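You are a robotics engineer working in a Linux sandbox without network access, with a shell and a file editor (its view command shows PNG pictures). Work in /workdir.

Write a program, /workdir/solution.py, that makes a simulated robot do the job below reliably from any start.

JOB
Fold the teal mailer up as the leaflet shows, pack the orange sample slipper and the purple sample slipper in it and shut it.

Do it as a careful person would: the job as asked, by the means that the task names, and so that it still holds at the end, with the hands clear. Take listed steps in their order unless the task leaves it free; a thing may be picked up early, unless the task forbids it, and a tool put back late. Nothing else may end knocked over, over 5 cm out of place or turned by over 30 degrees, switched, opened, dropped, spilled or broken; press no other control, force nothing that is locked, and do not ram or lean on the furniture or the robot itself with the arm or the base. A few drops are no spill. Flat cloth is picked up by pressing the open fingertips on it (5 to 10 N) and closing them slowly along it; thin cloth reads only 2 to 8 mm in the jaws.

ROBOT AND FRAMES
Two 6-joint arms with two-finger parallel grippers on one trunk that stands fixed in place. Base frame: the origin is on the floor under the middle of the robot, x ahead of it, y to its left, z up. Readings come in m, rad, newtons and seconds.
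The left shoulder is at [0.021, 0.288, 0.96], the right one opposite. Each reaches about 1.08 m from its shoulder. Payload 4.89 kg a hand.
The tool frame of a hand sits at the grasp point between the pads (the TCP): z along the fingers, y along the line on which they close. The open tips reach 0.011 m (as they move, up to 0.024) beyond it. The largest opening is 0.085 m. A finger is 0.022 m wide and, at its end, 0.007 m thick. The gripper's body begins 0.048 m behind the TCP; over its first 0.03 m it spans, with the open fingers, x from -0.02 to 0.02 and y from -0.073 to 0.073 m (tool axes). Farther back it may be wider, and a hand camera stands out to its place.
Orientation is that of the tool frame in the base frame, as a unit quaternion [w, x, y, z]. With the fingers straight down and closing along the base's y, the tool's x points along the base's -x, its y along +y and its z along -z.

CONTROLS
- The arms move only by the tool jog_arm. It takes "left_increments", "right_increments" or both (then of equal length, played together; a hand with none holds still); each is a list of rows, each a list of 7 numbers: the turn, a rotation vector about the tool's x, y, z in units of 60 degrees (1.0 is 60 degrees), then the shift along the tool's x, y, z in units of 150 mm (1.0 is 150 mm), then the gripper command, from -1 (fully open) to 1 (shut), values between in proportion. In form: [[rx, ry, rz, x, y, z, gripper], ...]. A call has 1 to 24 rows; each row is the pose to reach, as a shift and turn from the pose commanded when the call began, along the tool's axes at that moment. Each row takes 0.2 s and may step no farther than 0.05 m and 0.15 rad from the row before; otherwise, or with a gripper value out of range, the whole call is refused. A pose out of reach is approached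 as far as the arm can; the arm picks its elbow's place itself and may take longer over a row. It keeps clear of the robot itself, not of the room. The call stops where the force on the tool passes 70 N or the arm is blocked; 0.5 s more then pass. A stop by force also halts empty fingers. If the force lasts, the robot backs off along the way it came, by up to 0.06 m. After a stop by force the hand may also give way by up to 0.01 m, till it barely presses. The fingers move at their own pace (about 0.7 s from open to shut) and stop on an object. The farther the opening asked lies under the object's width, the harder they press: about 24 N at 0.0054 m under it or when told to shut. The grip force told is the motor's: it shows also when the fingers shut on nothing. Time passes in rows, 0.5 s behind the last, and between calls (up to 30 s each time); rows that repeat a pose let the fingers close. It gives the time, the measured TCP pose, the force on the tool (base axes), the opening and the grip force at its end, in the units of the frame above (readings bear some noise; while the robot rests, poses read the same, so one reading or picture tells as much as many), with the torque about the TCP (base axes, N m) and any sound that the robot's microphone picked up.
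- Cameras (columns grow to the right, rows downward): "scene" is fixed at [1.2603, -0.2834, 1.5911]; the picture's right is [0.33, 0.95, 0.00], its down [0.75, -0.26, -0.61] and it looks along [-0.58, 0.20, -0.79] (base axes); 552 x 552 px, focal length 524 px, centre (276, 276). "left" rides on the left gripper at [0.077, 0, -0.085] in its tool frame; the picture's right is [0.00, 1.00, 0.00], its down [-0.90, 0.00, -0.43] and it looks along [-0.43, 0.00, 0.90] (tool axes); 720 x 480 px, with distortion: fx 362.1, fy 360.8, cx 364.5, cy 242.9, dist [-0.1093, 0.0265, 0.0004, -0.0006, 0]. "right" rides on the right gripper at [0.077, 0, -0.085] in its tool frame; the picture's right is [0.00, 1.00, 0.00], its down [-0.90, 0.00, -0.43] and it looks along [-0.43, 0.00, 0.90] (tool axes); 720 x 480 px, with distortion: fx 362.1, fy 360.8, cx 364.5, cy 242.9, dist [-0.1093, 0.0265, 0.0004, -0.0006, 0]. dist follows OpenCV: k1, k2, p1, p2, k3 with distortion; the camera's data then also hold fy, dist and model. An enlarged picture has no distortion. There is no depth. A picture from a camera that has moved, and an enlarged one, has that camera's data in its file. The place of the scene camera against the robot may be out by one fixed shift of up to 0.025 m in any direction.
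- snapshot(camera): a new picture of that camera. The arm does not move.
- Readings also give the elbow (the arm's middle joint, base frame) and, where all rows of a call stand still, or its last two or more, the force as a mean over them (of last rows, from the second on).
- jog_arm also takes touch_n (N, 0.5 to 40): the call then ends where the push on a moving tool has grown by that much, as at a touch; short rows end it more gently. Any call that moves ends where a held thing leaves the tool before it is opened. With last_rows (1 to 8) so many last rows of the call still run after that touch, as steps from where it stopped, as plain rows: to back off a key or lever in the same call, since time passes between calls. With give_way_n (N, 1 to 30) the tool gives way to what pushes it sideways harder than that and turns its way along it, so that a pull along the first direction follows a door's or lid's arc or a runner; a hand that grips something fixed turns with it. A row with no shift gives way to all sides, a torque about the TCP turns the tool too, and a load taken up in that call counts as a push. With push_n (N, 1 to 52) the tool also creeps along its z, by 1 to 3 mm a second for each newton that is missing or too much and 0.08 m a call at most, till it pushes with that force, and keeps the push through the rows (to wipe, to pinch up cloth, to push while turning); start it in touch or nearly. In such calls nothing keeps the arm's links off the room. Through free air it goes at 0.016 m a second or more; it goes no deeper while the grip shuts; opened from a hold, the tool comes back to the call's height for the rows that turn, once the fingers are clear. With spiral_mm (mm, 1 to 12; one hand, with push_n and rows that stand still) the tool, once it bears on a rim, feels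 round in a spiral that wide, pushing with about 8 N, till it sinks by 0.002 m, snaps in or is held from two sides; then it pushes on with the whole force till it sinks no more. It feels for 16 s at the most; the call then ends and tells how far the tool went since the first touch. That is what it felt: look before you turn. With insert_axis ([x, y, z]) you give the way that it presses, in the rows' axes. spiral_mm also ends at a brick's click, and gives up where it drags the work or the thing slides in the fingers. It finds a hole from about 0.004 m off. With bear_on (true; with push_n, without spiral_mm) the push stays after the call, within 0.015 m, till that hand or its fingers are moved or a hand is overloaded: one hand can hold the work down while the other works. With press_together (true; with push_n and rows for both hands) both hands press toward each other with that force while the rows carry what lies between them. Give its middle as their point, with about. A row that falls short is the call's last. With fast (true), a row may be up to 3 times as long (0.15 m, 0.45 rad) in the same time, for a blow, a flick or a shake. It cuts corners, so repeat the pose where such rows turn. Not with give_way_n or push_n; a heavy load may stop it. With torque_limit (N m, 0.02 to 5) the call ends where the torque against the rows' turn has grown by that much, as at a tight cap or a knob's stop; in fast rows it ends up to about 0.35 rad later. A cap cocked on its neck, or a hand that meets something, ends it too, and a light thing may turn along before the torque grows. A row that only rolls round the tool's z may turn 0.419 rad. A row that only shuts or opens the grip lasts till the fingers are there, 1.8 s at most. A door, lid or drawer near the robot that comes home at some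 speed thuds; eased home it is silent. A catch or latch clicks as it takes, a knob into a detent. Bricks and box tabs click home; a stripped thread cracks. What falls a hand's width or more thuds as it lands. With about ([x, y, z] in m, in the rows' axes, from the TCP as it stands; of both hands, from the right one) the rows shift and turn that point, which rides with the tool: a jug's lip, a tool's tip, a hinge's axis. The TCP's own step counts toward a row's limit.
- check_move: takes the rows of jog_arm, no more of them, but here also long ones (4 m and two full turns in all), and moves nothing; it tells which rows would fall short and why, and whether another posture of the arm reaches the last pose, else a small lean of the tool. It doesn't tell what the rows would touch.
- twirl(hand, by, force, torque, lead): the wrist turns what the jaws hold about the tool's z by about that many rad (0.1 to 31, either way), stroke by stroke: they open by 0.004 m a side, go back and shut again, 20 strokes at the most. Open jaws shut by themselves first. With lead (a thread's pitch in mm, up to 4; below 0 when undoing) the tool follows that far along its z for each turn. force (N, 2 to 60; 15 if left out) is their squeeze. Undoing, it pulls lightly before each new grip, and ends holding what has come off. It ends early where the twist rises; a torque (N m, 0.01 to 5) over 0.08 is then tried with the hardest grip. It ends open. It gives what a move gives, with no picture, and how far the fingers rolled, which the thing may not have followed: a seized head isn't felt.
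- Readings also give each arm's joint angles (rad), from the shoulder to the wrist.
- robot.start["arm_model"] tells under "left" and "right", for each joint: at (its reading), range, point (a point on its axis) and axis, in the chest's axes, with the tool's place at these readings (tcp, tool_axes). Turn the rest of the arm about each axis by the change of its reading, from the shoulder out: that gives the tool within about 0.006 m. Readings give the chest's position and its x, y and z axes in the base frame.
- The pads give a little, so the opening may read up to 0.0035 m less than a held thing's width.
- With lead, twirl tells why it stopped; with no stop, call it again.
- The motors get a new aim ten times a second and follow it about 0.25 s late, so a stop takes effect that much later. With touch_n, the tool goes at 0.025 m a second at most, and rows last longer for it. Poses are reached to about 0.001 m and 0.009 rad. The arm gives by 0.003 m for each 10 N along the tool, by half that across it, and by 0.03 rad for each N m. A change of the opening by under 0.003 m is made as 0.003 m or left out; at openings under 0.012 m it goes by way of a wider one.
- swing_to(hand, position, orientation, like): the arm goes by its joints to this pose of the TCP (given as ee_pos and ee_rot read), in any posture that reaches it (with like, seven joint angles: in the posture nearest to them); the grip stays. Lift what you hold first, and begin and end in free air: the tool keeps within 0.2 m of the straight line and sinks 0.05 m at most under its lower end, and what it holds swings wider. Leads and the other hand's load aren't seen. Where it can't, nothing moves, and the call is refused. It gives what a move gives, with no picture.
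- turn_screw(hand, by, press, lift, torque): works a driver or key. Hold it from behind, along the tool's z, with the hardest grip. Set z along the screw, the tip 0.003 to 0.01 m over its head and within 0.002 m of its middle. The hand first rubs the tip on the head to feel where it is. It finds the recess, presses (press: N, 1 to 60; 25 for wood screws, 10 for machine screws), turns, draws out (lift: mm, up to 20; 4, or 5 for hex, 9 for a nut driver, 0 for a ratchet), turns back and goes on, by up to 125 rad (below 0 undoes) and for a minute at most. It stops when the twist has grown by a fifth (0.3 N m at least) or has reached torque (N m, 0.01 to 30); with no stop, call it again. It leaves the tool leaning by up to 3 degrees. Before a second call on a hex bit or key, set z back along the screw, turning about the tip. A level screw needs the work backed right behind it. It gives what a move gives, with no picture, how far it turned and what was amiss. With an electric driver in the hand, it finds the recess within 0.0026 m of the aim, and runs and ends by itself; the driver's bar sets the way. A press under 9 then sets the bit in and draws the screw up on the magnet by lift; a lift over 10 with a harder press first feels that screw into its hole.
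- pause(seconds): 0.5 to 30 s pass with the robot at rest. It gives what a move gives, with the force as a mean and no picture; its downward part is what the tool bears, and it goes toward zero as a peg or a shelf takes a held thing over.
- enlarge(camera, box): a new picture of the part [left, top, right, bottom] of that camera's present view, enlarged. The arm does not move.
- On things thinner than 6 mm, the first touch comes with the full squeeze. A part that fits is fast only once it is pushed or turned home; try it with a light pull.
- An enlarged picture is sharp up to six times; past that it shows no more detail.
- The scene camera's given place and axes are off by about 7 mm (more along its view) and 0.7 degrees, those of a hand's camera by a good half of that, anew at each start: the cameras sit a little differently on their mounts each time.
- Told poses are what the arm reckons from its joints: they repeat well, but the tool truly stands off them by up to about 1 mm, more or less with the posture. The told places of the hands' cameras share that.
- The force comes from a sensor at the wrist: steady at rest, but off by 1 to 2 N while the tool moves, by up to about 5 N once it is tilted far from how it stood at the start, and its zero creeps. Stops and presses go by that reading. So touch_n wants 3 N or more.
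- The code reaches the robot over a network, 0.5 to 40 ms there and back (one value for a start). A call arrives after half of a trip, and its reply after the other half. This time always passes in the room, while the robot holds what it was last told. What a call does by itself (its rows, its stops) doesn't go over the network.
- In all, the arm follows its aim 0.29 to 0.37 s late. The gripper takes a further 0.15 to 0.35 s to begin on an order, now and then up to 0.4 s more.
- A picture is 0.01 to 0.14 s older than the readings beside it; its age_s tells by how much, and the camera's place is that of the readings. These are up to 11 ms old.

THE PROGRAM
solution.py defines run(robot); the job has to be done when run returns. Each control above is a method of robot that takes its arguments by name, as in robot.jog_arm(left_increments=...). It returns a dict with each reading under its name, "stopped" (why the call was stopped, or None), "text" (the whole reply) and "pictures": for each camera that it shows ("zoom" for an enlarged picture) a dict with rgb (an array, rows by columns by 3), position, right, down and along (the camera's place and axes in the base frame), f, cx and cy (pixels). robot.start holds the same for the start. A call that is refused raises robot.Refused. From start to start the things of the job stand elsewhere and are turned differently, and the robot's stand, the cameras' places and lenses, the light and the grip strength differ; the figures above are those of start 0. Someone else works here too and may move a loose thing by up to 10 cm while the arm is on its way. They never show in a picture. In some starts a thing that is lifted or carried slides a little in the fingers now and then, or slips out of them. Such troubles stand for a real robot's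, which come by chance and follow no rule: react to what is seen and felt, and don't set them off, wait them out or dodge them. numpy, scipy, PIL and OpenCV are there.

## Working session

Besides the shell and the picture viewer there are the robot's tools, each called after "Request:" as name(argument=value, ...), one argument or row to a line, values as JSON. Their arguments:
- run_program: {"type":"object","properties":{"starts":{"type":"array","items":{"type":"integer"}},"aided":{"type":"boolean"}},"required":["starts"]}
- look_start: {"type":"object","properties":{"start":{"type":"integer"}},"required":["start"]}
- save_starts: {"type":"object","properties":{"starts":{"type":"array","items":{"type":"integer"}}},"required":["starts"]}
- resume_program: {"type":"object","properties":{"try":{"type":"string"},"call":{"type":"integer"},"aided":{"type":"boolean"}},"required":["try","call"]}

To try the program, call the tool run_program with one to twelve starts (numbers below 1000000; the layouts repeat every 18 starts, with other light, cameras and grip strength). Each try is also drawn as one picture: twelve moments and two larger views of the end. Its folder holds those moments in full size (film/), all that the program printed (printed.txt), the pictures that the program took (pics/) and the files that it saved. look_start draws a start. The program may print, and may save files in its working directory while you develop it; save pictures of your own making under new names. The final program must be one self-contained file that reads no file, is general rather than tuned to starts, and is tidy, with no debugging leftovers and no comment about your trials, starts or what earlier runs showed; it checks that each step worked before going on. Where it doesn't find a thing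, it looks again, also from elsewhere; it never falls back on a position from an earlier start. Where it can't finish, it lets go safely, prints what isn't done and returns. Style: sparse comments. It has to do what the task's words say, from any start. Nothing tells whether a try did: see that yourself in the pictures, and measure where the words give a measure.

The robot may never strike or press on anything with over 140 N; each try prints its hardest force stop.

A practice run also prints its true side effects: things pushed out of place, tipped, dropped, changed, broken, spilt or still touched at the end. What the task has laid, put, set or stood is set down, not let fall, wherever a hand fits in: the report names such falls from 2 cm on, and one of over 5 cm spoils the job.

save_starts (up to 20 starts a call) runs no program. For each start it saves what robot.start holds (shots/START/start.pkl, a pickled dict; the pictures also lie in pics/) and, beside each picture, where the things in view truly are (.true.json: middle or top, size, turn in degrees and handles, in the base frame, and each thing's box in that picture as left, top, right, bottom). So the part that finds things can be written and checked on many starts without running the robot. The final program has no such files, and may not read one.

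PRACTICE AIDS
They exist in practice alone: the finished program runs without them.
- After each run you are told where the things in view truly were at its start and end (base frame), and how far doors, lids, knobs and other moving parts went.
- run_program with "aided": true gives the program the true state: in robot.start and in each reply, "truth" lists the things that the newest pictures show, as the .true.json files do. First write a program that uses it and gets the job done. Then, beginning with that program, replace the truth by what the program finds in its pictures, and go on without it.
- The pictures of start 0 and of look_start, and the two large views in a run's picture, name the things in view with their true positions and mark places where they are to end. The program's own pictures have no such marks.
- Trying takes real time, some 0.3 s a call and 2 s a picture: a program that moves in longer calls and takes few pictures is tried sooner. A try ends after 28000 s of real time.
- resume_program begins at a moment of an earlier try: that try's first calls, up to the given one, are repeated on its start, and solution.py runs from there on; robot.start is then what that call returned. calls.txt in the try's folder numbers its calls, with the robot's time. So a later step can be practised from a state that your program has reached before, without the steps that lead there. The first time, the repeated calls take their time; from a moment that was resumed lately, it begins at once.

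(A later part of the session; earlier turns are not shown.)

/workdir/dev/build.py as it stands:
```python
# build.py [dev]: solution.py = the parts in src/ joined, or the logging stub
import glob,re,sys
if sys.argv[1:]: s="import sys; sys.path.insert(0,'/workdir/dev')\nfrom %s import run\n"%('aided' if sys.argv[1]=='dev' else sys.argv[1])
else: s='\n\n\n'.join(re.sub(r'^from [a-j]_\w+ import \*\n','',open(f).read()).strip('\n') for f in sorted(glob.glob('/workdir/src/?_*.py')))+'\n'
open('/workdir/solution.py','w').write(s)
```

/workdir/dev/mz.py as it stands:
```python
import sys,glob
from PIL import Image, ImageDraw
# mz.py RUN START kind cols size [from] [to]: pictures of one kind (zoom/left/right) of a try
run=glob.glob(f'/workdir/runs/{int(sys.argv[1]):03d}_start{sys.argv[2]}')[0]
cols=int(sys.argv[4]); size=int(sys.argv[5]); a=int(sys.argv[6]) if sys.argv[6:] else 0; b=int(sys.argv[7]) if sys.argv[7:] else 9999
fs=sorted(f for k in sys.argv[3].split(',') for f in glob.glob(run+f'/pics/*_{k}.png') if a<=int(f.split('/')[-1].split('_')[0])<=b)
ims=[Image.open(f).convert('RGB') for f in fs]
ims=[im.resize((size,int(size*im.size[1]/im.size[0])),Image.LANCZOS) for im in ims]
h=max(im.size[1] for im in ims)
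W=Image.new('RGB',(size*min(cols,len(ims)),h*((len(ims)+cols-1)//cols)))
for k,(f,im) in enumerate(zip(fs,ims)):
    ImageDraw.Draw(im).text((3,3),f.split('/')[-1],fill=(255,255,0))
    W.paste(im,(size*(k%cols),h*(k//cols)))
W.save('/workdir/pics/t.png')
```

View /workdir/pics/t1.png

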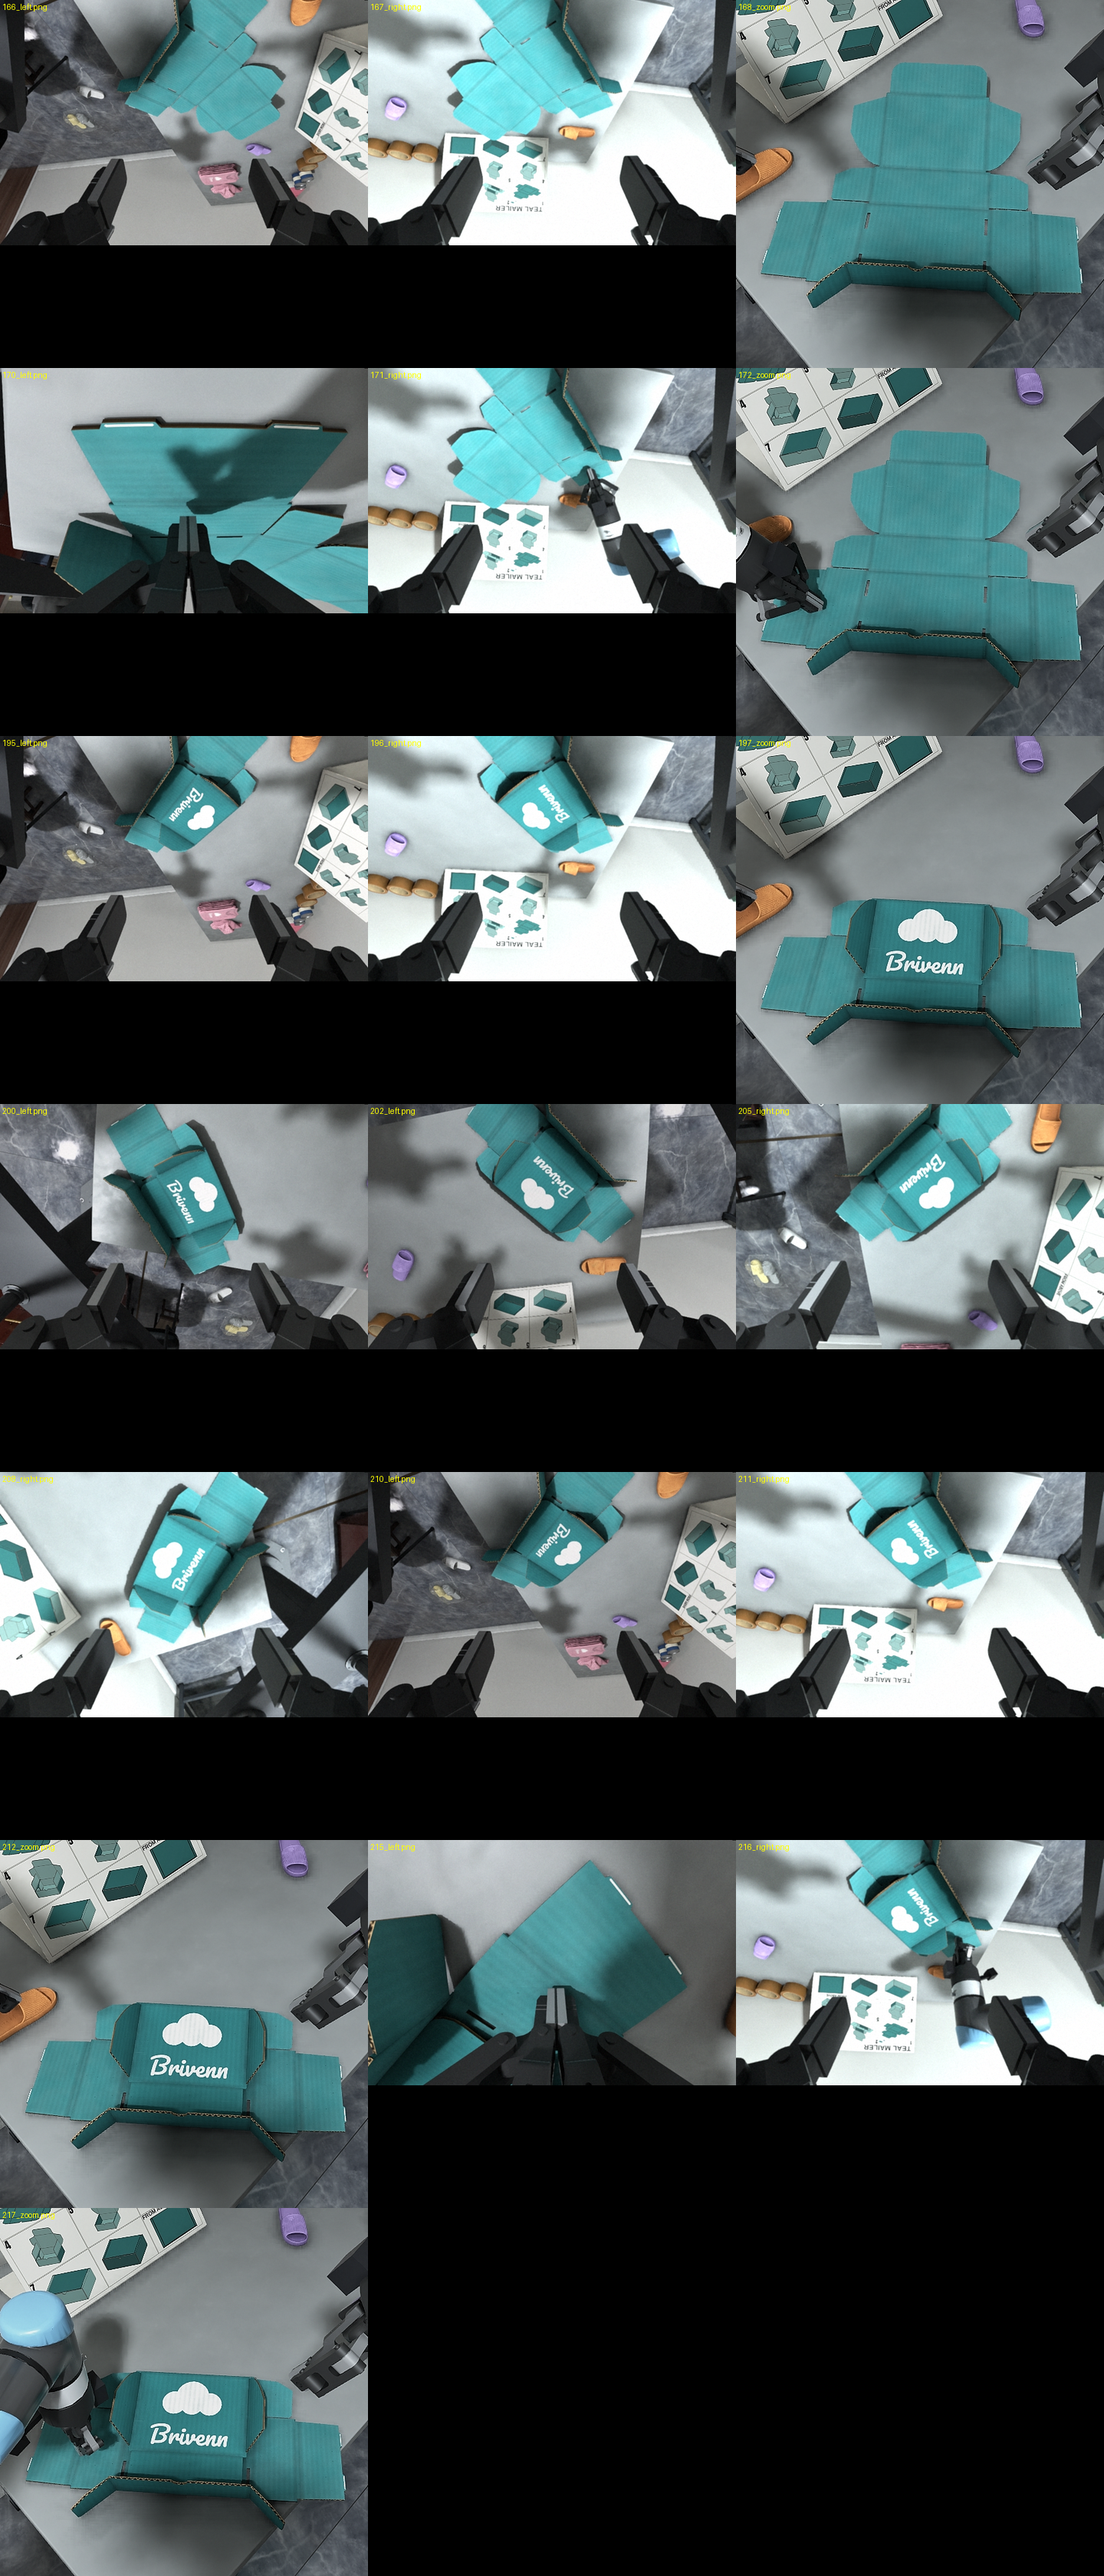

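View /workdir/pics/t2.png

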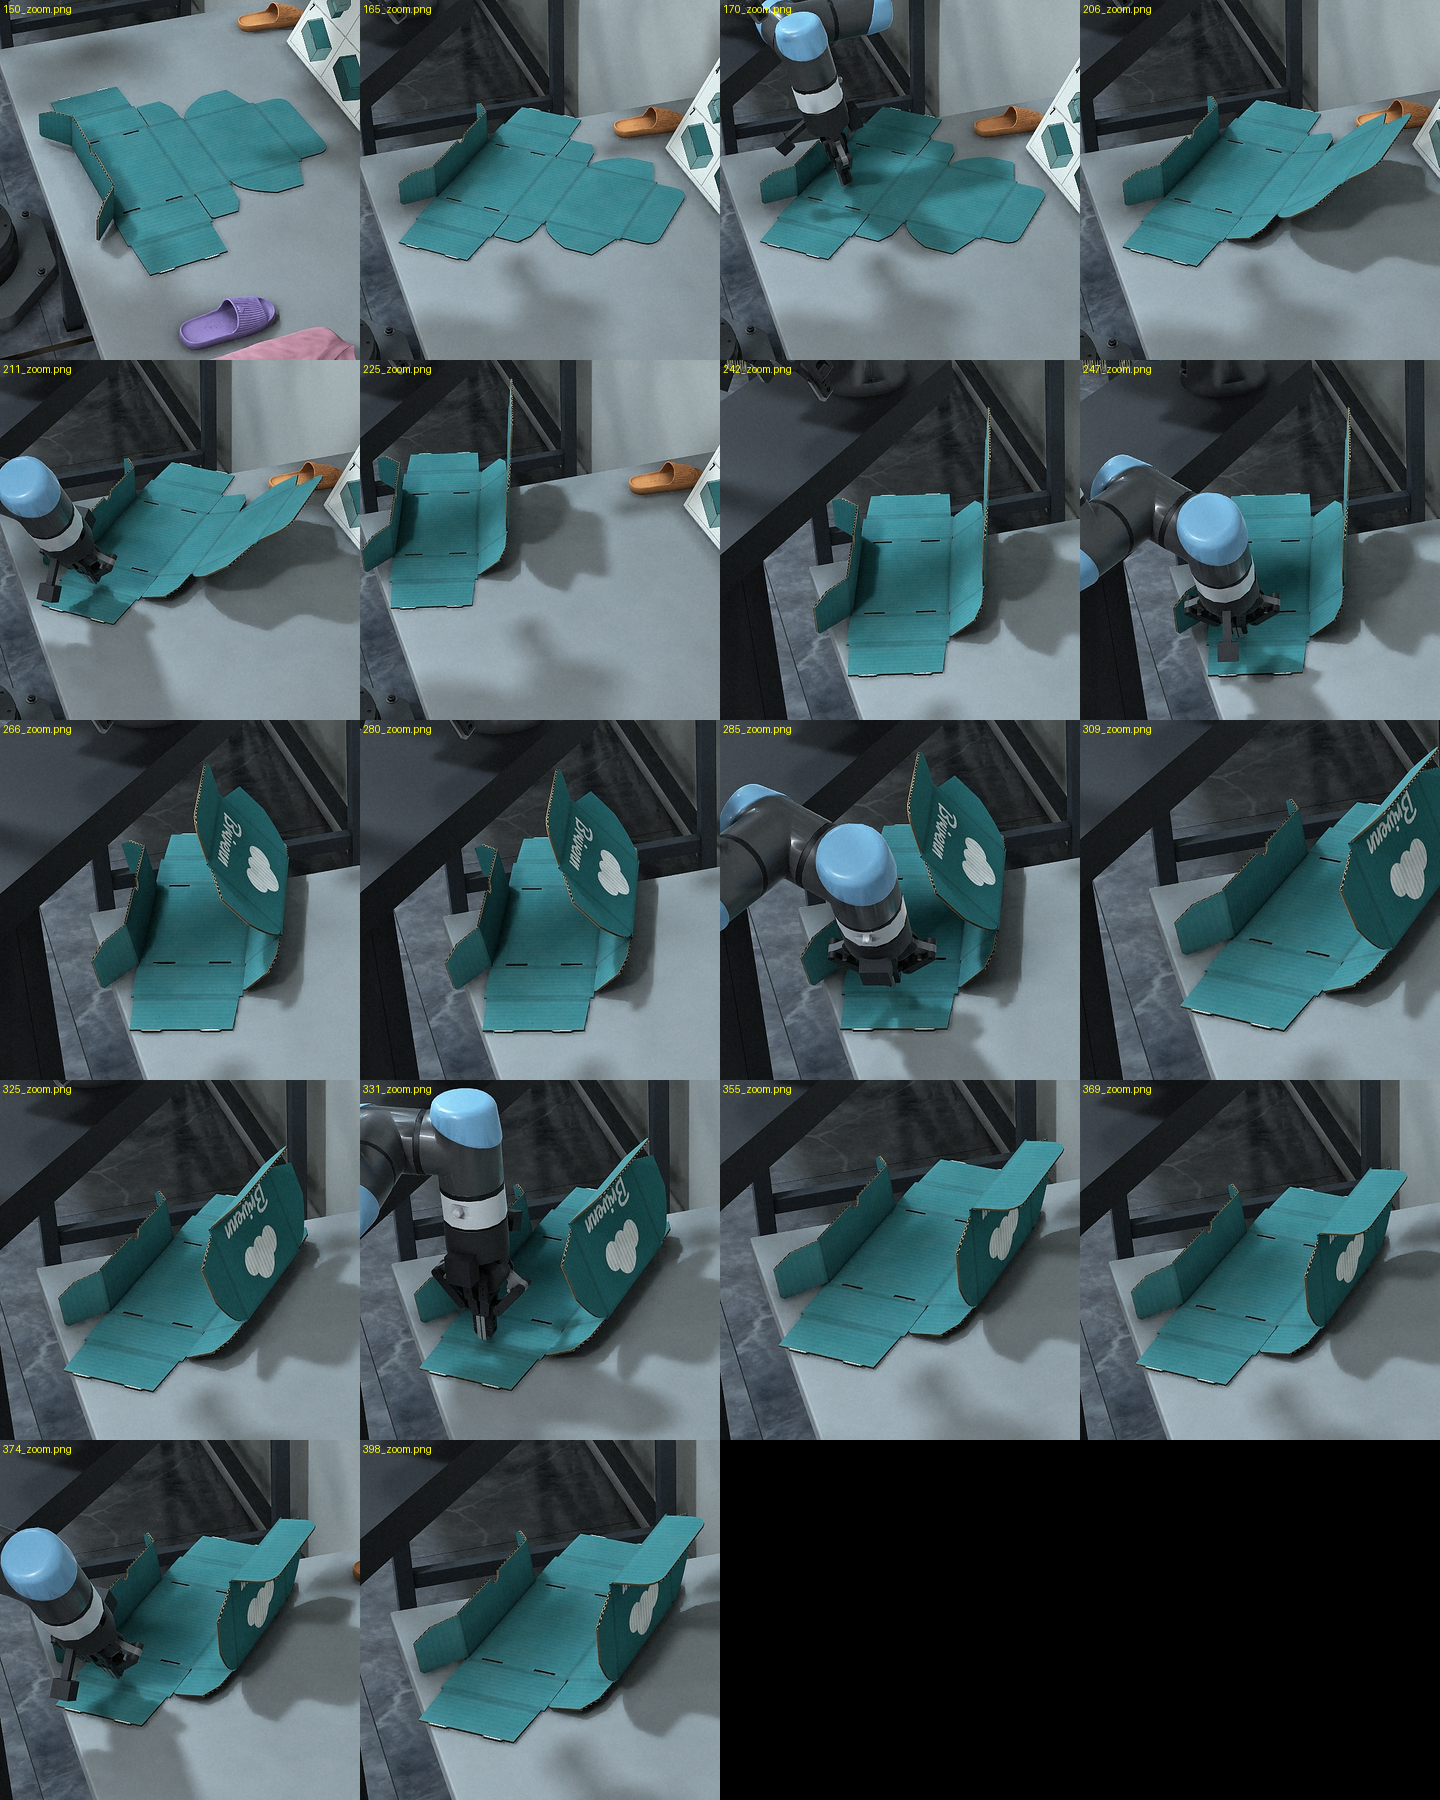

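View /workdir/pics/t3.png

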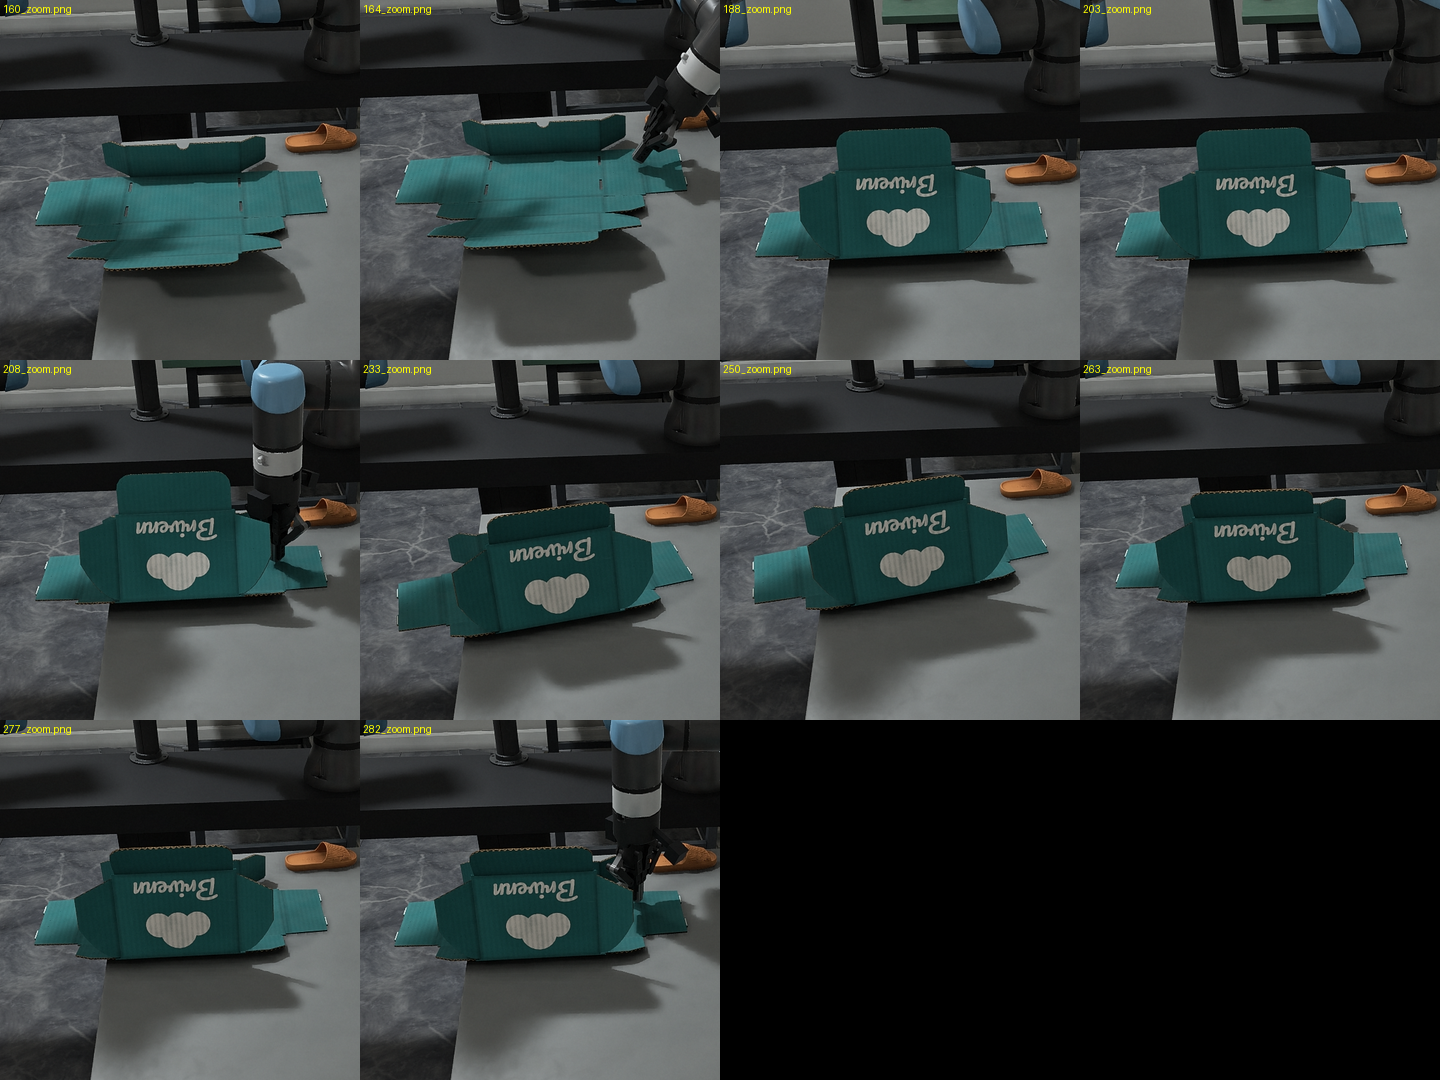

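```bash
cd /workdir && cat dev/aided.py dev/l.sh; for r in runs/056_start41 runs/056_start36; do echo $r; grep -n "fold_back\|overfold\|lift_back" $r/log.txt | grep -v fold_front | cut -c1-190 | tail -32; done
```

```text
import sys,os,pickle,copy,traceback,time; sys.path.insert(0,'/workdir/dev')
from devtools import *
from j_job import *
import e_fit,f_sight
cv2.setNumThreads(1)
SH={v:c for k,(v,c) in NAMES.items()}
def state(W): return copy.deepcopy(W.__dict__)
class Recorded(Logged):
    """keeps pictures, readings and truth as a dataset; the truth is only logged"""
    def __init__(s,robot):
        super().__init__(robot); s.shots=[]; s.k=0; s.lastpos={}; s.note(robot.start)
        s.dir='/workdir/data/'+os.path.basename(os.getcwd()); os.makedirs(s.dir,exist_ok=True); pickle.dump(dict(robot.start),open(s.dir+'/start.pkl','wb'))
    def note(s,r):
        super().note(r)
        for n,t in s.fresh.items():
            if 'teal mailer ' not in n:
                c=np.r_[np.array(t.get('centre',t.get('top')))*1000,t.get('yaw') or 0]
                if n in s.lastpos and length((c-s.lastpos[n])[:3])>8: log('   MOVED',n,s.lastpos[n],'->',c,'tilt',t.get('tilt'))
                s.lastpos[n]=c
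    def call(s,name,**k):
        r=super().call(name,**k)
        if name in('snapshot','enlarge'):
            p=dict(next(iter(r['pictures'].values()))); p['rgb']=cv2.imencode('.jpg',p['rgb'],[cv2.IMWRITE_JPEG_QUALITY,95,cv2.IMWRITE_JPEG_SAMPLING_FACTOR,cv2.IMWRITE_JPEG_SAMPLING_FACTOR_444])[1].tobytes()
            s.shots.append({'n':s.n,'name':name,'camera':k['camera'],'picture':p,'reading':{a:b for a,b in s.reading.items() if a not in('pictures','text','truth','arm_model')},'truth':s.fresh})
        return r
    def true_now(s):
        T={}
        for shot in s.shots[-3:]: T.update(shot['truth'])
        return T
    def report(s,kind):
        T,W=s.true_now(),s.world; B=true_box(T); o=f'{kind}{s.k} ({W.box[0,3]:.0f},{W.box[1,3]:.0f},{W.box[2,3]:.1f},{yaw_of(W.box):.0f})'
        if B is not None: d=np.linalg.inv(B)@W.box; o+=f' err {d[:2,3]} {yaw_of(d):.1f}'
        if FITS: o+=f' sup {FITS[-1][0]:.2f}/{FITS[-1][1]}'+(f' x{len(FITS)}' if len(FITS)>1 else '')
        for k,(v,c) in NAMES.items():
            t=T.get('teal mailer '+k,s.seen.get('teal mailer '+k,{})).get('now',W.folds[v])
            if max(abs(W.folds[v]),abs(t))>2.5: o+=f' {c}:{W.folds[v]:.0f}'+(f'/{t:.0f}' if abs(t-W.folds[v])>2.5 else '')
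        for c in SLIPPERS:
            t=T.get(c+' sample slipper')
            if c not in W.slippers: o+=f' NO {c}'
            elif t: d=np.linalg.inv(true_slipper(t))@W.slippers[c]; o+=f' {c[0]}{d[:3,3].round()}{yaw_of(d):.0f}' if apart(d,np.eye(4))>9 else ''
        log(o)
    def mark(s,kind,before):
        pickle.dump({'kind':kind,'shots':s.shots,'before':before,'after':state(s.world),'seats':{k:c.seat for k,c in s.cameras.items()},'n':s.n,'aim':dict(s.aim),
            'job':{k:getattr(s,k) for k in ('todo','place','first_place','last_seen')}},open(f'{s.dir}/{s.k}.pkl','wb')); s.shots=[]; s.k+=1; FITS.clear()
FITS=[]
_refine=MailerFit.refine
def refine(self,*a,**k):
    _refine(self,*a,**k); FITS.append((self.support,self.seen.sum(),self.box)); return self
MailerFit.refine=refine
_track=f_sight.track_mailer
def track(*a):
    f=_track(*a); FITS.append((f.support,f.seen.sum(),f.box)); FITS.pop(0); return f
f_sight.track_mailer=track
class Watched(Recorded,Job):
    def survey(s,*a):
        try: super().survey(*a)
        finally:
            s.report('SURVEY')
            if 'mailer leaflet' in s.seen and s.world.leaflet is not None: log('leaflet err',round(apart(true_leaflet(s.seen['mailer leaflet']),s.world.leaflet)),'corner',s.world.corner[:2,3],round(yaw_of(s.world.corner)))
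            s.mark('survey',None)
    def look(s):
        before=state(s.world)
        try: super().look()
        finally: s.report('LOOK'); s.mark('look',before)
    def confirm(s):
        before=state(s.world)
        try: super().confirm()
        finally:
            B=true_box(s.true_now()); log(f'confirm{s.k} sup {FITS[-1][0]:.2f}/{FITS[-1][1]} apart {apart(FITS[-1][2],before["box"]):.1f}',*([] if B is None else [f'true {apart(B,before["box"]):.1f}'])); s.mark('confirm',before)
    def take(s,name,h,grip):
        before=state(s.world); log('take',name,h,grip)
        try: super().take(name,h,grip)
        finally: s.report('take'); s.mark('take',before)
    def set_down(s,h,level):
        for n in SLIPPERS:
            t=s.fresh.get(n+' sample slipper')
            if t and n not in s.world.slippers: log('bring true grip',carried(np.linalg.inv(true_slipper(t)),s.aim[h])[[0,1,2,5]],t['tilt'])
        super().set_down(h,level)
    def attempt(s,what,action):
        def logged():
            if what!='looking': log('STEP',what,'at call',s.n)
            try: action()
            except Exception as e: log('TROUBLE',what,repr(e),*[f.name for f in traceback.extract_tb(e.__traceback__)[2:]]); raise
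        return super().attempt(what,logged)
def run(robot,cls=Watched):
    b=cls(robot)
    try: u=b.work(); log('UNDONE' if u else 'DONE',u[:1],f'cpu {time.process_time():.0f}'); print(u[:1] or 'done')
    except Exception as e: log('FAILED',traceback.format_exc()); print('failed',repr(e))
#!/bin/bash
# l.sh RUN START [from call] [to call] [exclude regex]: a run's log; angles are shown only where they changed
python3 - "$@" <<'P'
import sys,glob,re
a=sys.argv[1:]+['']*5
f=sorted(glob.glob(f'/workdir/runs/{int(a[0]):03d}_start{a[1]}')+glob.glob(f'/workdir/runs/{int(a[0]):03d}_start{a[1]}_*'))[-1]+'/log.txt'
lo,hi=int(a[2] or 0),int(a[3] or 9999); ex=a[4] or 'travel<|view<|^truth'
last={}; box=''; n=0
for l in open(f):
    l=re.sub(r' +',' ',l.rstrip()).replace('[ ','[').replace('. ',' ').replace('.]',']').replace(' ]',']').replace('<_run_code','').replace('<logged','').replace('<<lambda>','')
    m=re.match(r'#(\d+)',l)
    if m: n=int(m.group(1))
    if not lo<=n<=hi or re.search(ex,l) and 'STOP' not in l and 'reach' not in l or re.match(r' (File|~|\^)',l): continue
    def sub(m):
        k,v=m.group(1),int(m.group(2))
        if k in last and abs(last[k]-v)<2: return ''
        last[k]=v; return m.group(0)
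    l=re.sub(r' (F|B|Lid|Tk|[lr](?:fe|be|O|T|I|W))=(-?\d+)',sub,l)
    l=re.sub(r'^(#\d+ \w+)<\w+',r'\1',l)
    m=re.search(r' \| BOX.*?tilt \S+',l)
    if m:
        if m.group(0)==box: l=l.replace(box,'')
        box=m.group(0)
    print(l[:400].replace(' tilt 0',''))
P
runs/056_start41
82:#65 travel<overfold (l f[ 1.  2. 43.]) R[  29.5 -138.3    7.2] f[0.1 0.  1.4] w0 F=23 | BOX [1.5 1.2 1.5] 0.5 tilt 0 
133:#109 lift_edge<lift_back (l f[-1.  0. 33.]) R[120.7 258.9   5. ] f[0.8 5.4 1.1] w16 F=90 B=2 lfe=-43 rfe=-43 
134:#110 lift_edge<lift_back (l f[-1.  0. 33.]) R[120.8 257.8  17.4] f[0.4 4.3 1.3] w16 F=90 B=4 Lid=3 lfe=-43 rfe=-43 rW=2 
135:#111 lift_edge<lift_back (l f[-2.  0. 33.]) R[120.8 255.8  28.8] f[0.4 4.1 0.6] w16 F=90 B=6 Lid=5 lfe=-43 rfe=-43 rW=3 
136:#112 lift_edge<lift_back (l f[-1.  0. 33.]) R[120.8 253.   41.5] f[-0.3  4.9  0.7] w16 F=90 B=9 Lid=8 lfe=-43 rfe=-43 rW=5 
137:#113 lift_edge<lift_back (l f[-1. -0. 33.]) R[121.  248.4  55.6] f[0.  4.8 0.3] w16 F=90 B=11 Lid=10 lfe=-43 rfe=-43 rW=6 
138:#114 lift_edge<lift_back (l f[-1.  0. 33.]) R[121.2 242.3  70.1] f[-0.7  6.   1.4] w16 F=90 B=14 Lid=13 lfe=-43 rfe=-43 rW=8 
139:#115 lift_edge<lift_back (l f[-1.  0. 33.]) R[121.1 234.1  86.2] f[-0.2  5.5  2.1] w16 F=90 B=19 Lid=14 lfe=-43 rfe=-43 rW=9 
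140:#116 lift_edge<lift_back (l f[-2. -0. 33.]) R[121.3 222.1 103. ] f[0.1 5.3 2.7] w16 F=90 B=22 Lid=20 lfe=-43 rfe=-43 rW=10 
141:#117 lift_edge<lift_back (l f[-1.  0. 33.]) R[121.7 204.8 120.7] f[0.1 4.6 2.7] w16 F=90 B=27 Lid=25 lfe=-43 rfe=-43 rW=10 
142:#118 lift_edge<lift_back (l f[-2. -0. 33.]) R[121.4 183.5 137.5] f[0.7 3.  1.9] w16 F=90 B=34 Lid=27 lfe=-43 rfe=-43 rW=12 
143:#119 lift_edge<lift_back (l f[-1.  0. 33.]) R[121.2 156.3 151.6] f[0.  2.7 2.9] w16 F=90 B=43 Lid=30 lfe=-43 rfe=-43 rW=12 
144:#120 lift_edge<lift_back (l f[-2. -0. 33.]) R[121.3 128.2 161. ] f[0.8 1.5 1.7] w16 F=90 B=53 Lid=30 lfe=-43 rfe=-43 rW=11 
145:#121 lift_edge<lift_back (l f[-1.  0. 33.]) R[121.2  98.9 165.1] f[0.5 1.7 0.9] w16 F=90 B=65 Lid=28 lfe=-43 rfe=-43 rW=10 
146:#122 lift_back<fold (l f[-2. -0. 34.]) R[121.4 234.9  72.2] f[1.  0.5 2.4] w16 F=90 B=22 Lid=13 lfe=-43 rfe=-43 
147:#123 nudge<lift_back (l f[-2. -0. 33.]) R[129.2 258.3  72.9] f[ 0.2 -0.9  1. ] w16 F=90 B=22 Lid=12 lfe=-43 rfe=-43 
148:#124 let_go<lift_back L[25.  -1.  16.3] f[ 0.   0.2 -0.4] w0 F=90 B=22 Lid=12 lfe=-43 rfe=-43 
164:#137 travel<overfold (l f[-2.  1. 34.]) R[ 14.6 304.6 129.6] f[-0.2  0.4  1. ] w0 F=90 B=22 Lid=12 lfe=-43 
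165:#138 travel<overfold (l f[-3.  0. 34.]) R[ 14.6 304.6  98.1] f[-0.1  0.1  1.6] w0 F=90 B=22 Lid=12 lfe=-43 
166:#139 overfold<fold_back (l f[-2.  1. 34.]) R[ 14.8 100.4 233.9] f[0.1 1.4 0.6] w0 F=90 B=66 Lid=25 Tk=2 lfe=-43 
167:#140 overfold<fold_back (l f[-2.  1. 34.]) R[14.6 37.2 43.5] f[-1.4  0.6  3.2] w0 F=90 B=134 Lid=14 lfe=-43 
168:#141 overfold<fold_back (l f[-2.  1. 33.]) R[14.6 37.9 32.1] f[ 2.9  5.3 19. ] w0 F=90 B=142 Lid=14 lfe=-43 lbe=-8 rbe=-8 
169:#142 overfold<fold_back (l f[-3.  1. 33.]) R[14.7 35.6 29.1] f[ 3.5  6.6 26.1] w0 F=90 B=146 Lid=14 lfe=-43 lbe=-18 rbe=-18 
170:#143 overfold<fold_back (l f[-2.  2. 33.]) R[14.7 34.  27. ] f[ 2.6  4.  31.9] w0 F=89 B=148 Lid=9 lfe=-43 lbe=-26 rbe=-26 
171:#144 overfold<fold_back (l f[-3.  2. 33.]) R[14.7 32.7 25. ] f[ 2.9  3.8 37.4] w0 F=88 B=151 Lid=5 lfe=-43 lbe=-34 rbe=-34 
172:#145 overfold<fold_back (l f[-2.  2. 32.]) R[14.7 31.2 22.1] f[ 5.9  0.6 42. ] w0 F=88 B=154 lfe=-43 lbe=-46 rbe=-46 
173:#146 overfold<fold_back (l f[-2.  2. 32.]) R[14.5 28.8 16.2] f[ 4.6 -4.3 41. ] w0 F=84 B=161 Lid=-11 lfe=-43 lbe=-69 rbe=-69 
174:#147 overfold<fold_back (l f[-2.  1. 34.]) R[ 14.4  79.4 234.3] f[-0.4 -0.7  1.2] w0 F=83 B=93 lfe=-43 lbe=-36 rbe=-36 
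175:#148 overfold<fold_back (l f[-2.  1. 33.]) R[ 14.7 186.9 211.4] f[-0.1 -0.2  0.9] w0 F=83 B=93 lfe=-43 lbe=-36 rbe=-36 
176:#149 nudge<fold_back (l f[-2.  0. 34.]) R[ 14.7 187.2 251. ] f[-0.4  0.2  1. ] w0 F=83 B=93 lfe=-43 lbe=-36 rbe=-36 
177:#150 let_go<fold_back L[-158.6  -10.2   19.9] f[-2.   0.5 -0.1] w0 F=83 B=93 lfe=-43 lbe=-36 rbe=-36 
runs/056_start36
84:#67 travel<overfold (l f[-2.  3. 43.]) R[  29.8 -139.1    7.3] f[-0.4 -0.6  0.4] w0 F=22 
133:#109 lift_edge<lift_back (l f[-2. -1. 35.]) R[121.9 256.5   4.7] f[ 0.3  4.7 -0.5] w16 F=90 lfe=-42 rfe=-42 
134:#110 lift_edge<lift_back (l f[-2. -1. 35.]) R[121.8 255.7  16. ] f[ 0.7  4.  -0.8] w16 F=90 B=4 Lid=3 lfe=-42 rfe=-42 rW=2 
135:#111 lift_edge<lift_back (l f[-2. -1. 35.]) R[121.8 253.7  28.3] f[ 1.1  3.7 -0.7] w16 F=90 B=6 Lid=5 lfe=-42 rfe=-42 rW=4 
136:#112 lift_edge<lift_back (l f[-2. -1. 35.]) R[122.  250.6  40.8] f[1.  6.3 0.2] w16 F=90 B=8 Lid=8 lfe=-42 rfe=-42 rW=6 | BOX [ 0.4 -1.6  1.2] -0.0 tilt 0 
137:#113 lift_edge<lift_back (l f[-2. -1. 36.]) R[122.2 246.5  54.9] f[ 0.8  5.8 -0.2] w16 F=90 B=11 Lid=11 lfe=-42 rfe=-42 rW=7 | BOX [ 0.4 -1.6  1.2] -0.0 tilt 0 
138:#114 lift_edge<lift_back (l f[-2. -1. 35.]) R[122.2 240.3  69.4] f[1.6 5.8 0.2] w16 F=90 B=14 Lid=13 lfe=-42 rfe=-42 rW=8 | BOX [ 0.4 -1.6  1.2] -0.0 tilt 0 
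139:#115 lift_edge<lift_back (l f[-2. -1. 35.]) R[122.1 232.4  84.9] f[1.3 6.  1. ] w16 F=90 B=19 Lid=15 lfe=-42 rfe=-42 rW=9 | BOX [ 0.4 -1.6  1.2] -0.0 tilt 0 
140:#116 lift_edge<lift_back (l f[-2. -1. 36.]) R[122.3 220.3 102.8] f[2.5 5.2 1.2] w16 F=90 B=23 Lid=18 lfe=-42 rfe=-42 rW=10 | BOX [ 0.4 -1.6  1.2] -0.0 tilt 0 
141:#117 lift_edge<lift_back (l f[-2. -1. 36.]) R[122.6 203.6 119.4] f[2.3 3.2 0.9] w16 F=90 B=26 Lid=25 lfe=-42 rfe=-42 rW=11 | BOX [ 0.4 -1.6  1.2] -0.0 tilt 0 
142:#118 lift_edge<lift_back (l f[-1. -1. 35.]) R[122.3 181.7 136.6] f[1.4 2.4 0.8] w16 F=90 B=33 Lid=28 lfe=-42 rfe=-42 rW=12 | BOX [ 0.4 -1.6  1.2] -0.0 tilt 0 
143:#119 lift_edge<lift_back (l f[-2. -1. 35.]) R[122.  155.4 150.4] f[2.7 1.9 0.9] w16 F=90 B=42 Lid=31 lfe=-42 rfe=-42 rW=12 | BOX [ 0.4 -1.6  1.2] -0.0 tilt 0 
144:#120 lift_edge<lift_back (l f[-2. -1. 35.]) R[121.7 126.5 159.7] f[1.6 1.7 0.6] w16 F=90 B=52 Lid=31 lfe=-42 rfe=-42 rW=12 | BOX [ 0.4 -1.6  1.2] -0.0 tilt 0 
145:#121 lift_edge<lift_back (l f[-2. -1. 35.]) R[121.8  97.5 163.9] f[1.1 1.2 0.4] w16 F=90 B=63 Lid=31 lfe=-42 rfe=-42 rW=10 | BOX [ 0.4 -1.6  1.2] -0.0 tilt 0 
146:#122 lift_back<fold (l f[-2. -1. 35.]) R[122.2 233.7  72.7] f[ 0.8 -0.9  0. ] w16 F=90 B=24 Lid=14 lfe=-42 rfe=-42 | BOX [ 0.4 -1.6  1.2] -0.0 tilt 0 
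147:#123 nudge<lift_back (l f[-2. -1. 35.]) R[130.6 257.3  73.2] f[ 0.9 -1.1 -0.2] w16 F=90 B=24 Lid=14 lfe=-42 rfe=-42 | BOX [ 0.4 -1.6  1.2] -0.0 tilt 0 
148:#124 let_go<lift_back L[24.1  0.5 16.1] f[-0.1 -1.1  0. ] w0 F=90 B=24 Lid=14 lfe=-42 rfe=-42 | BOX [ 0.4 -1.6  1.2] -0.0 tilt 0 
164:#137 travel<overfold (l f[-1. -4. 36.]) R[ 15.5 297.3 111.5] f[-0.3 -0.1  0.4] w0 F=90 B=24 Lid=14 lfe=-42 
165:#138 overfold<fold_back (l f[-1. -4. 36.]) R[ 14.8  86.1 234.3] f[ 0.4  1.3 -0.3] w0 F=90 B=68 Lid=28 Tk=2 lfe=-42 
166:#139 overfold<fold_back (l f[-1. -4. 37.]) R[15.3 41.7 33.7] f[0.1 1.7 7.4] w0 F=90 B=137 Lid=15 lfe=-42 lbe=-2 rbe=-2 
167:#140 overfold<fold_back (l f[-1. -3. 36.]) R[15.3 38.  29.4] f[ 2.3  7.4 21.7] w0 F=90 B=143 Lid=15 lfe=-42 lbe=-11 rbe=-11 
168:#141 overfold<fold_back (l f[-1. -3. 36.]) R[15.  36.5 27.3] f[ 3.1  7.7 24.1] w0 F=90 B=146 Lid=14 lfe=-42 lbe=-18 rbe=-18 
169:#142 overfold<fold_back (l f[-1. -3. 36.]) R[15.3 35.1 25.2] f[ 4.2  6.8 30. ] w0 F=89 B=148 Lid=9 lfe=-42 lbe=-26 rbe=-26 
170:#143 overfold<fold_back (l f[-1. -3. 36.]) R[15.3 34.1 23.3] f[ 5.1  6.2 36. ] w0 F=89 B=151 Lid=5 lfe=-42 lbe=-34 rbe=-34 
171:#144 overfold<fold_back (l f[-1. -2. 35.]) R[15.1 32.6 20.6] f[ 5.7  1.7 41.9] w0 F=88 B=154 lfe=-42 lbe=-46 rbe=-46 
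172:#145 overfold<fold_back (l f[-1. -2. 35.]) R[15.2 30.2 15. ] f[ 4.9 -2.4 41.2] w0 F=83 B=161 Lid=-11 lfe=-42 lbe=-68 rbe=-68 
173:#146 overfold<fold_back (l f[-1. -4. 36.]) R[ 14.2  79.3 233.6] f[ 0.  -0.1  0.3] w0 F=83 B=92 lfe=-42 lbe=-36 rbe=-36 | BOX [ 0.3 -1.2  2.2] 0.1 tilt 0 
174:#147 overfold<fold_back (l f[-1. -4. 36.]) R[ 14.9 186.5 210.9] f[ 0.  -0.2  0.5] w0 F=83 B=92 lfe=-42 lbe=-36 rbe=-36 | BOX [ 0.3 -1.2  2.2] 0.1 tilt 0 
175:#148 nudge<fold_back (l f[-1. -3. 36.]) R[ 14.6 186.1 250.7] f[ 0.1  0.2 -0.1] w0 F=83 B=92 lfe=-42 lbe=-36 rbe=-36 | BOX [ 0.3 -1.2  2.2] 0.1 tilt 0 
176:#149 let_go<fold_back L[-159.1  -26.    19.2] f[-0.3 -1.3  0.3] w0 F=83 B=92 lfe=-42 lbe=-36 rbe=-36 | BOX [-0.7 -1.3  2.2] 0.1 tilt 0 
```

```bash
cd /workdir
cat > dev/s_back.py <<'EOF'
from aided import *
import aided
class Stop(Exception): pass
class J(Watched):
    backs=0
    def fold_back(s,h):
        s.backs+=1
        if s.backs>1: raise Stop()
        super().fold_back(h)
    def pack_next(s):
        try: super().pack_next()
        except Trouble as e:
            if 'reached' in str(e): raise Stop()
            raise
def run(robot): aided.run(robot,J)
EOF
python3 dev/build.py s_back
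```

```text
(no output)
```

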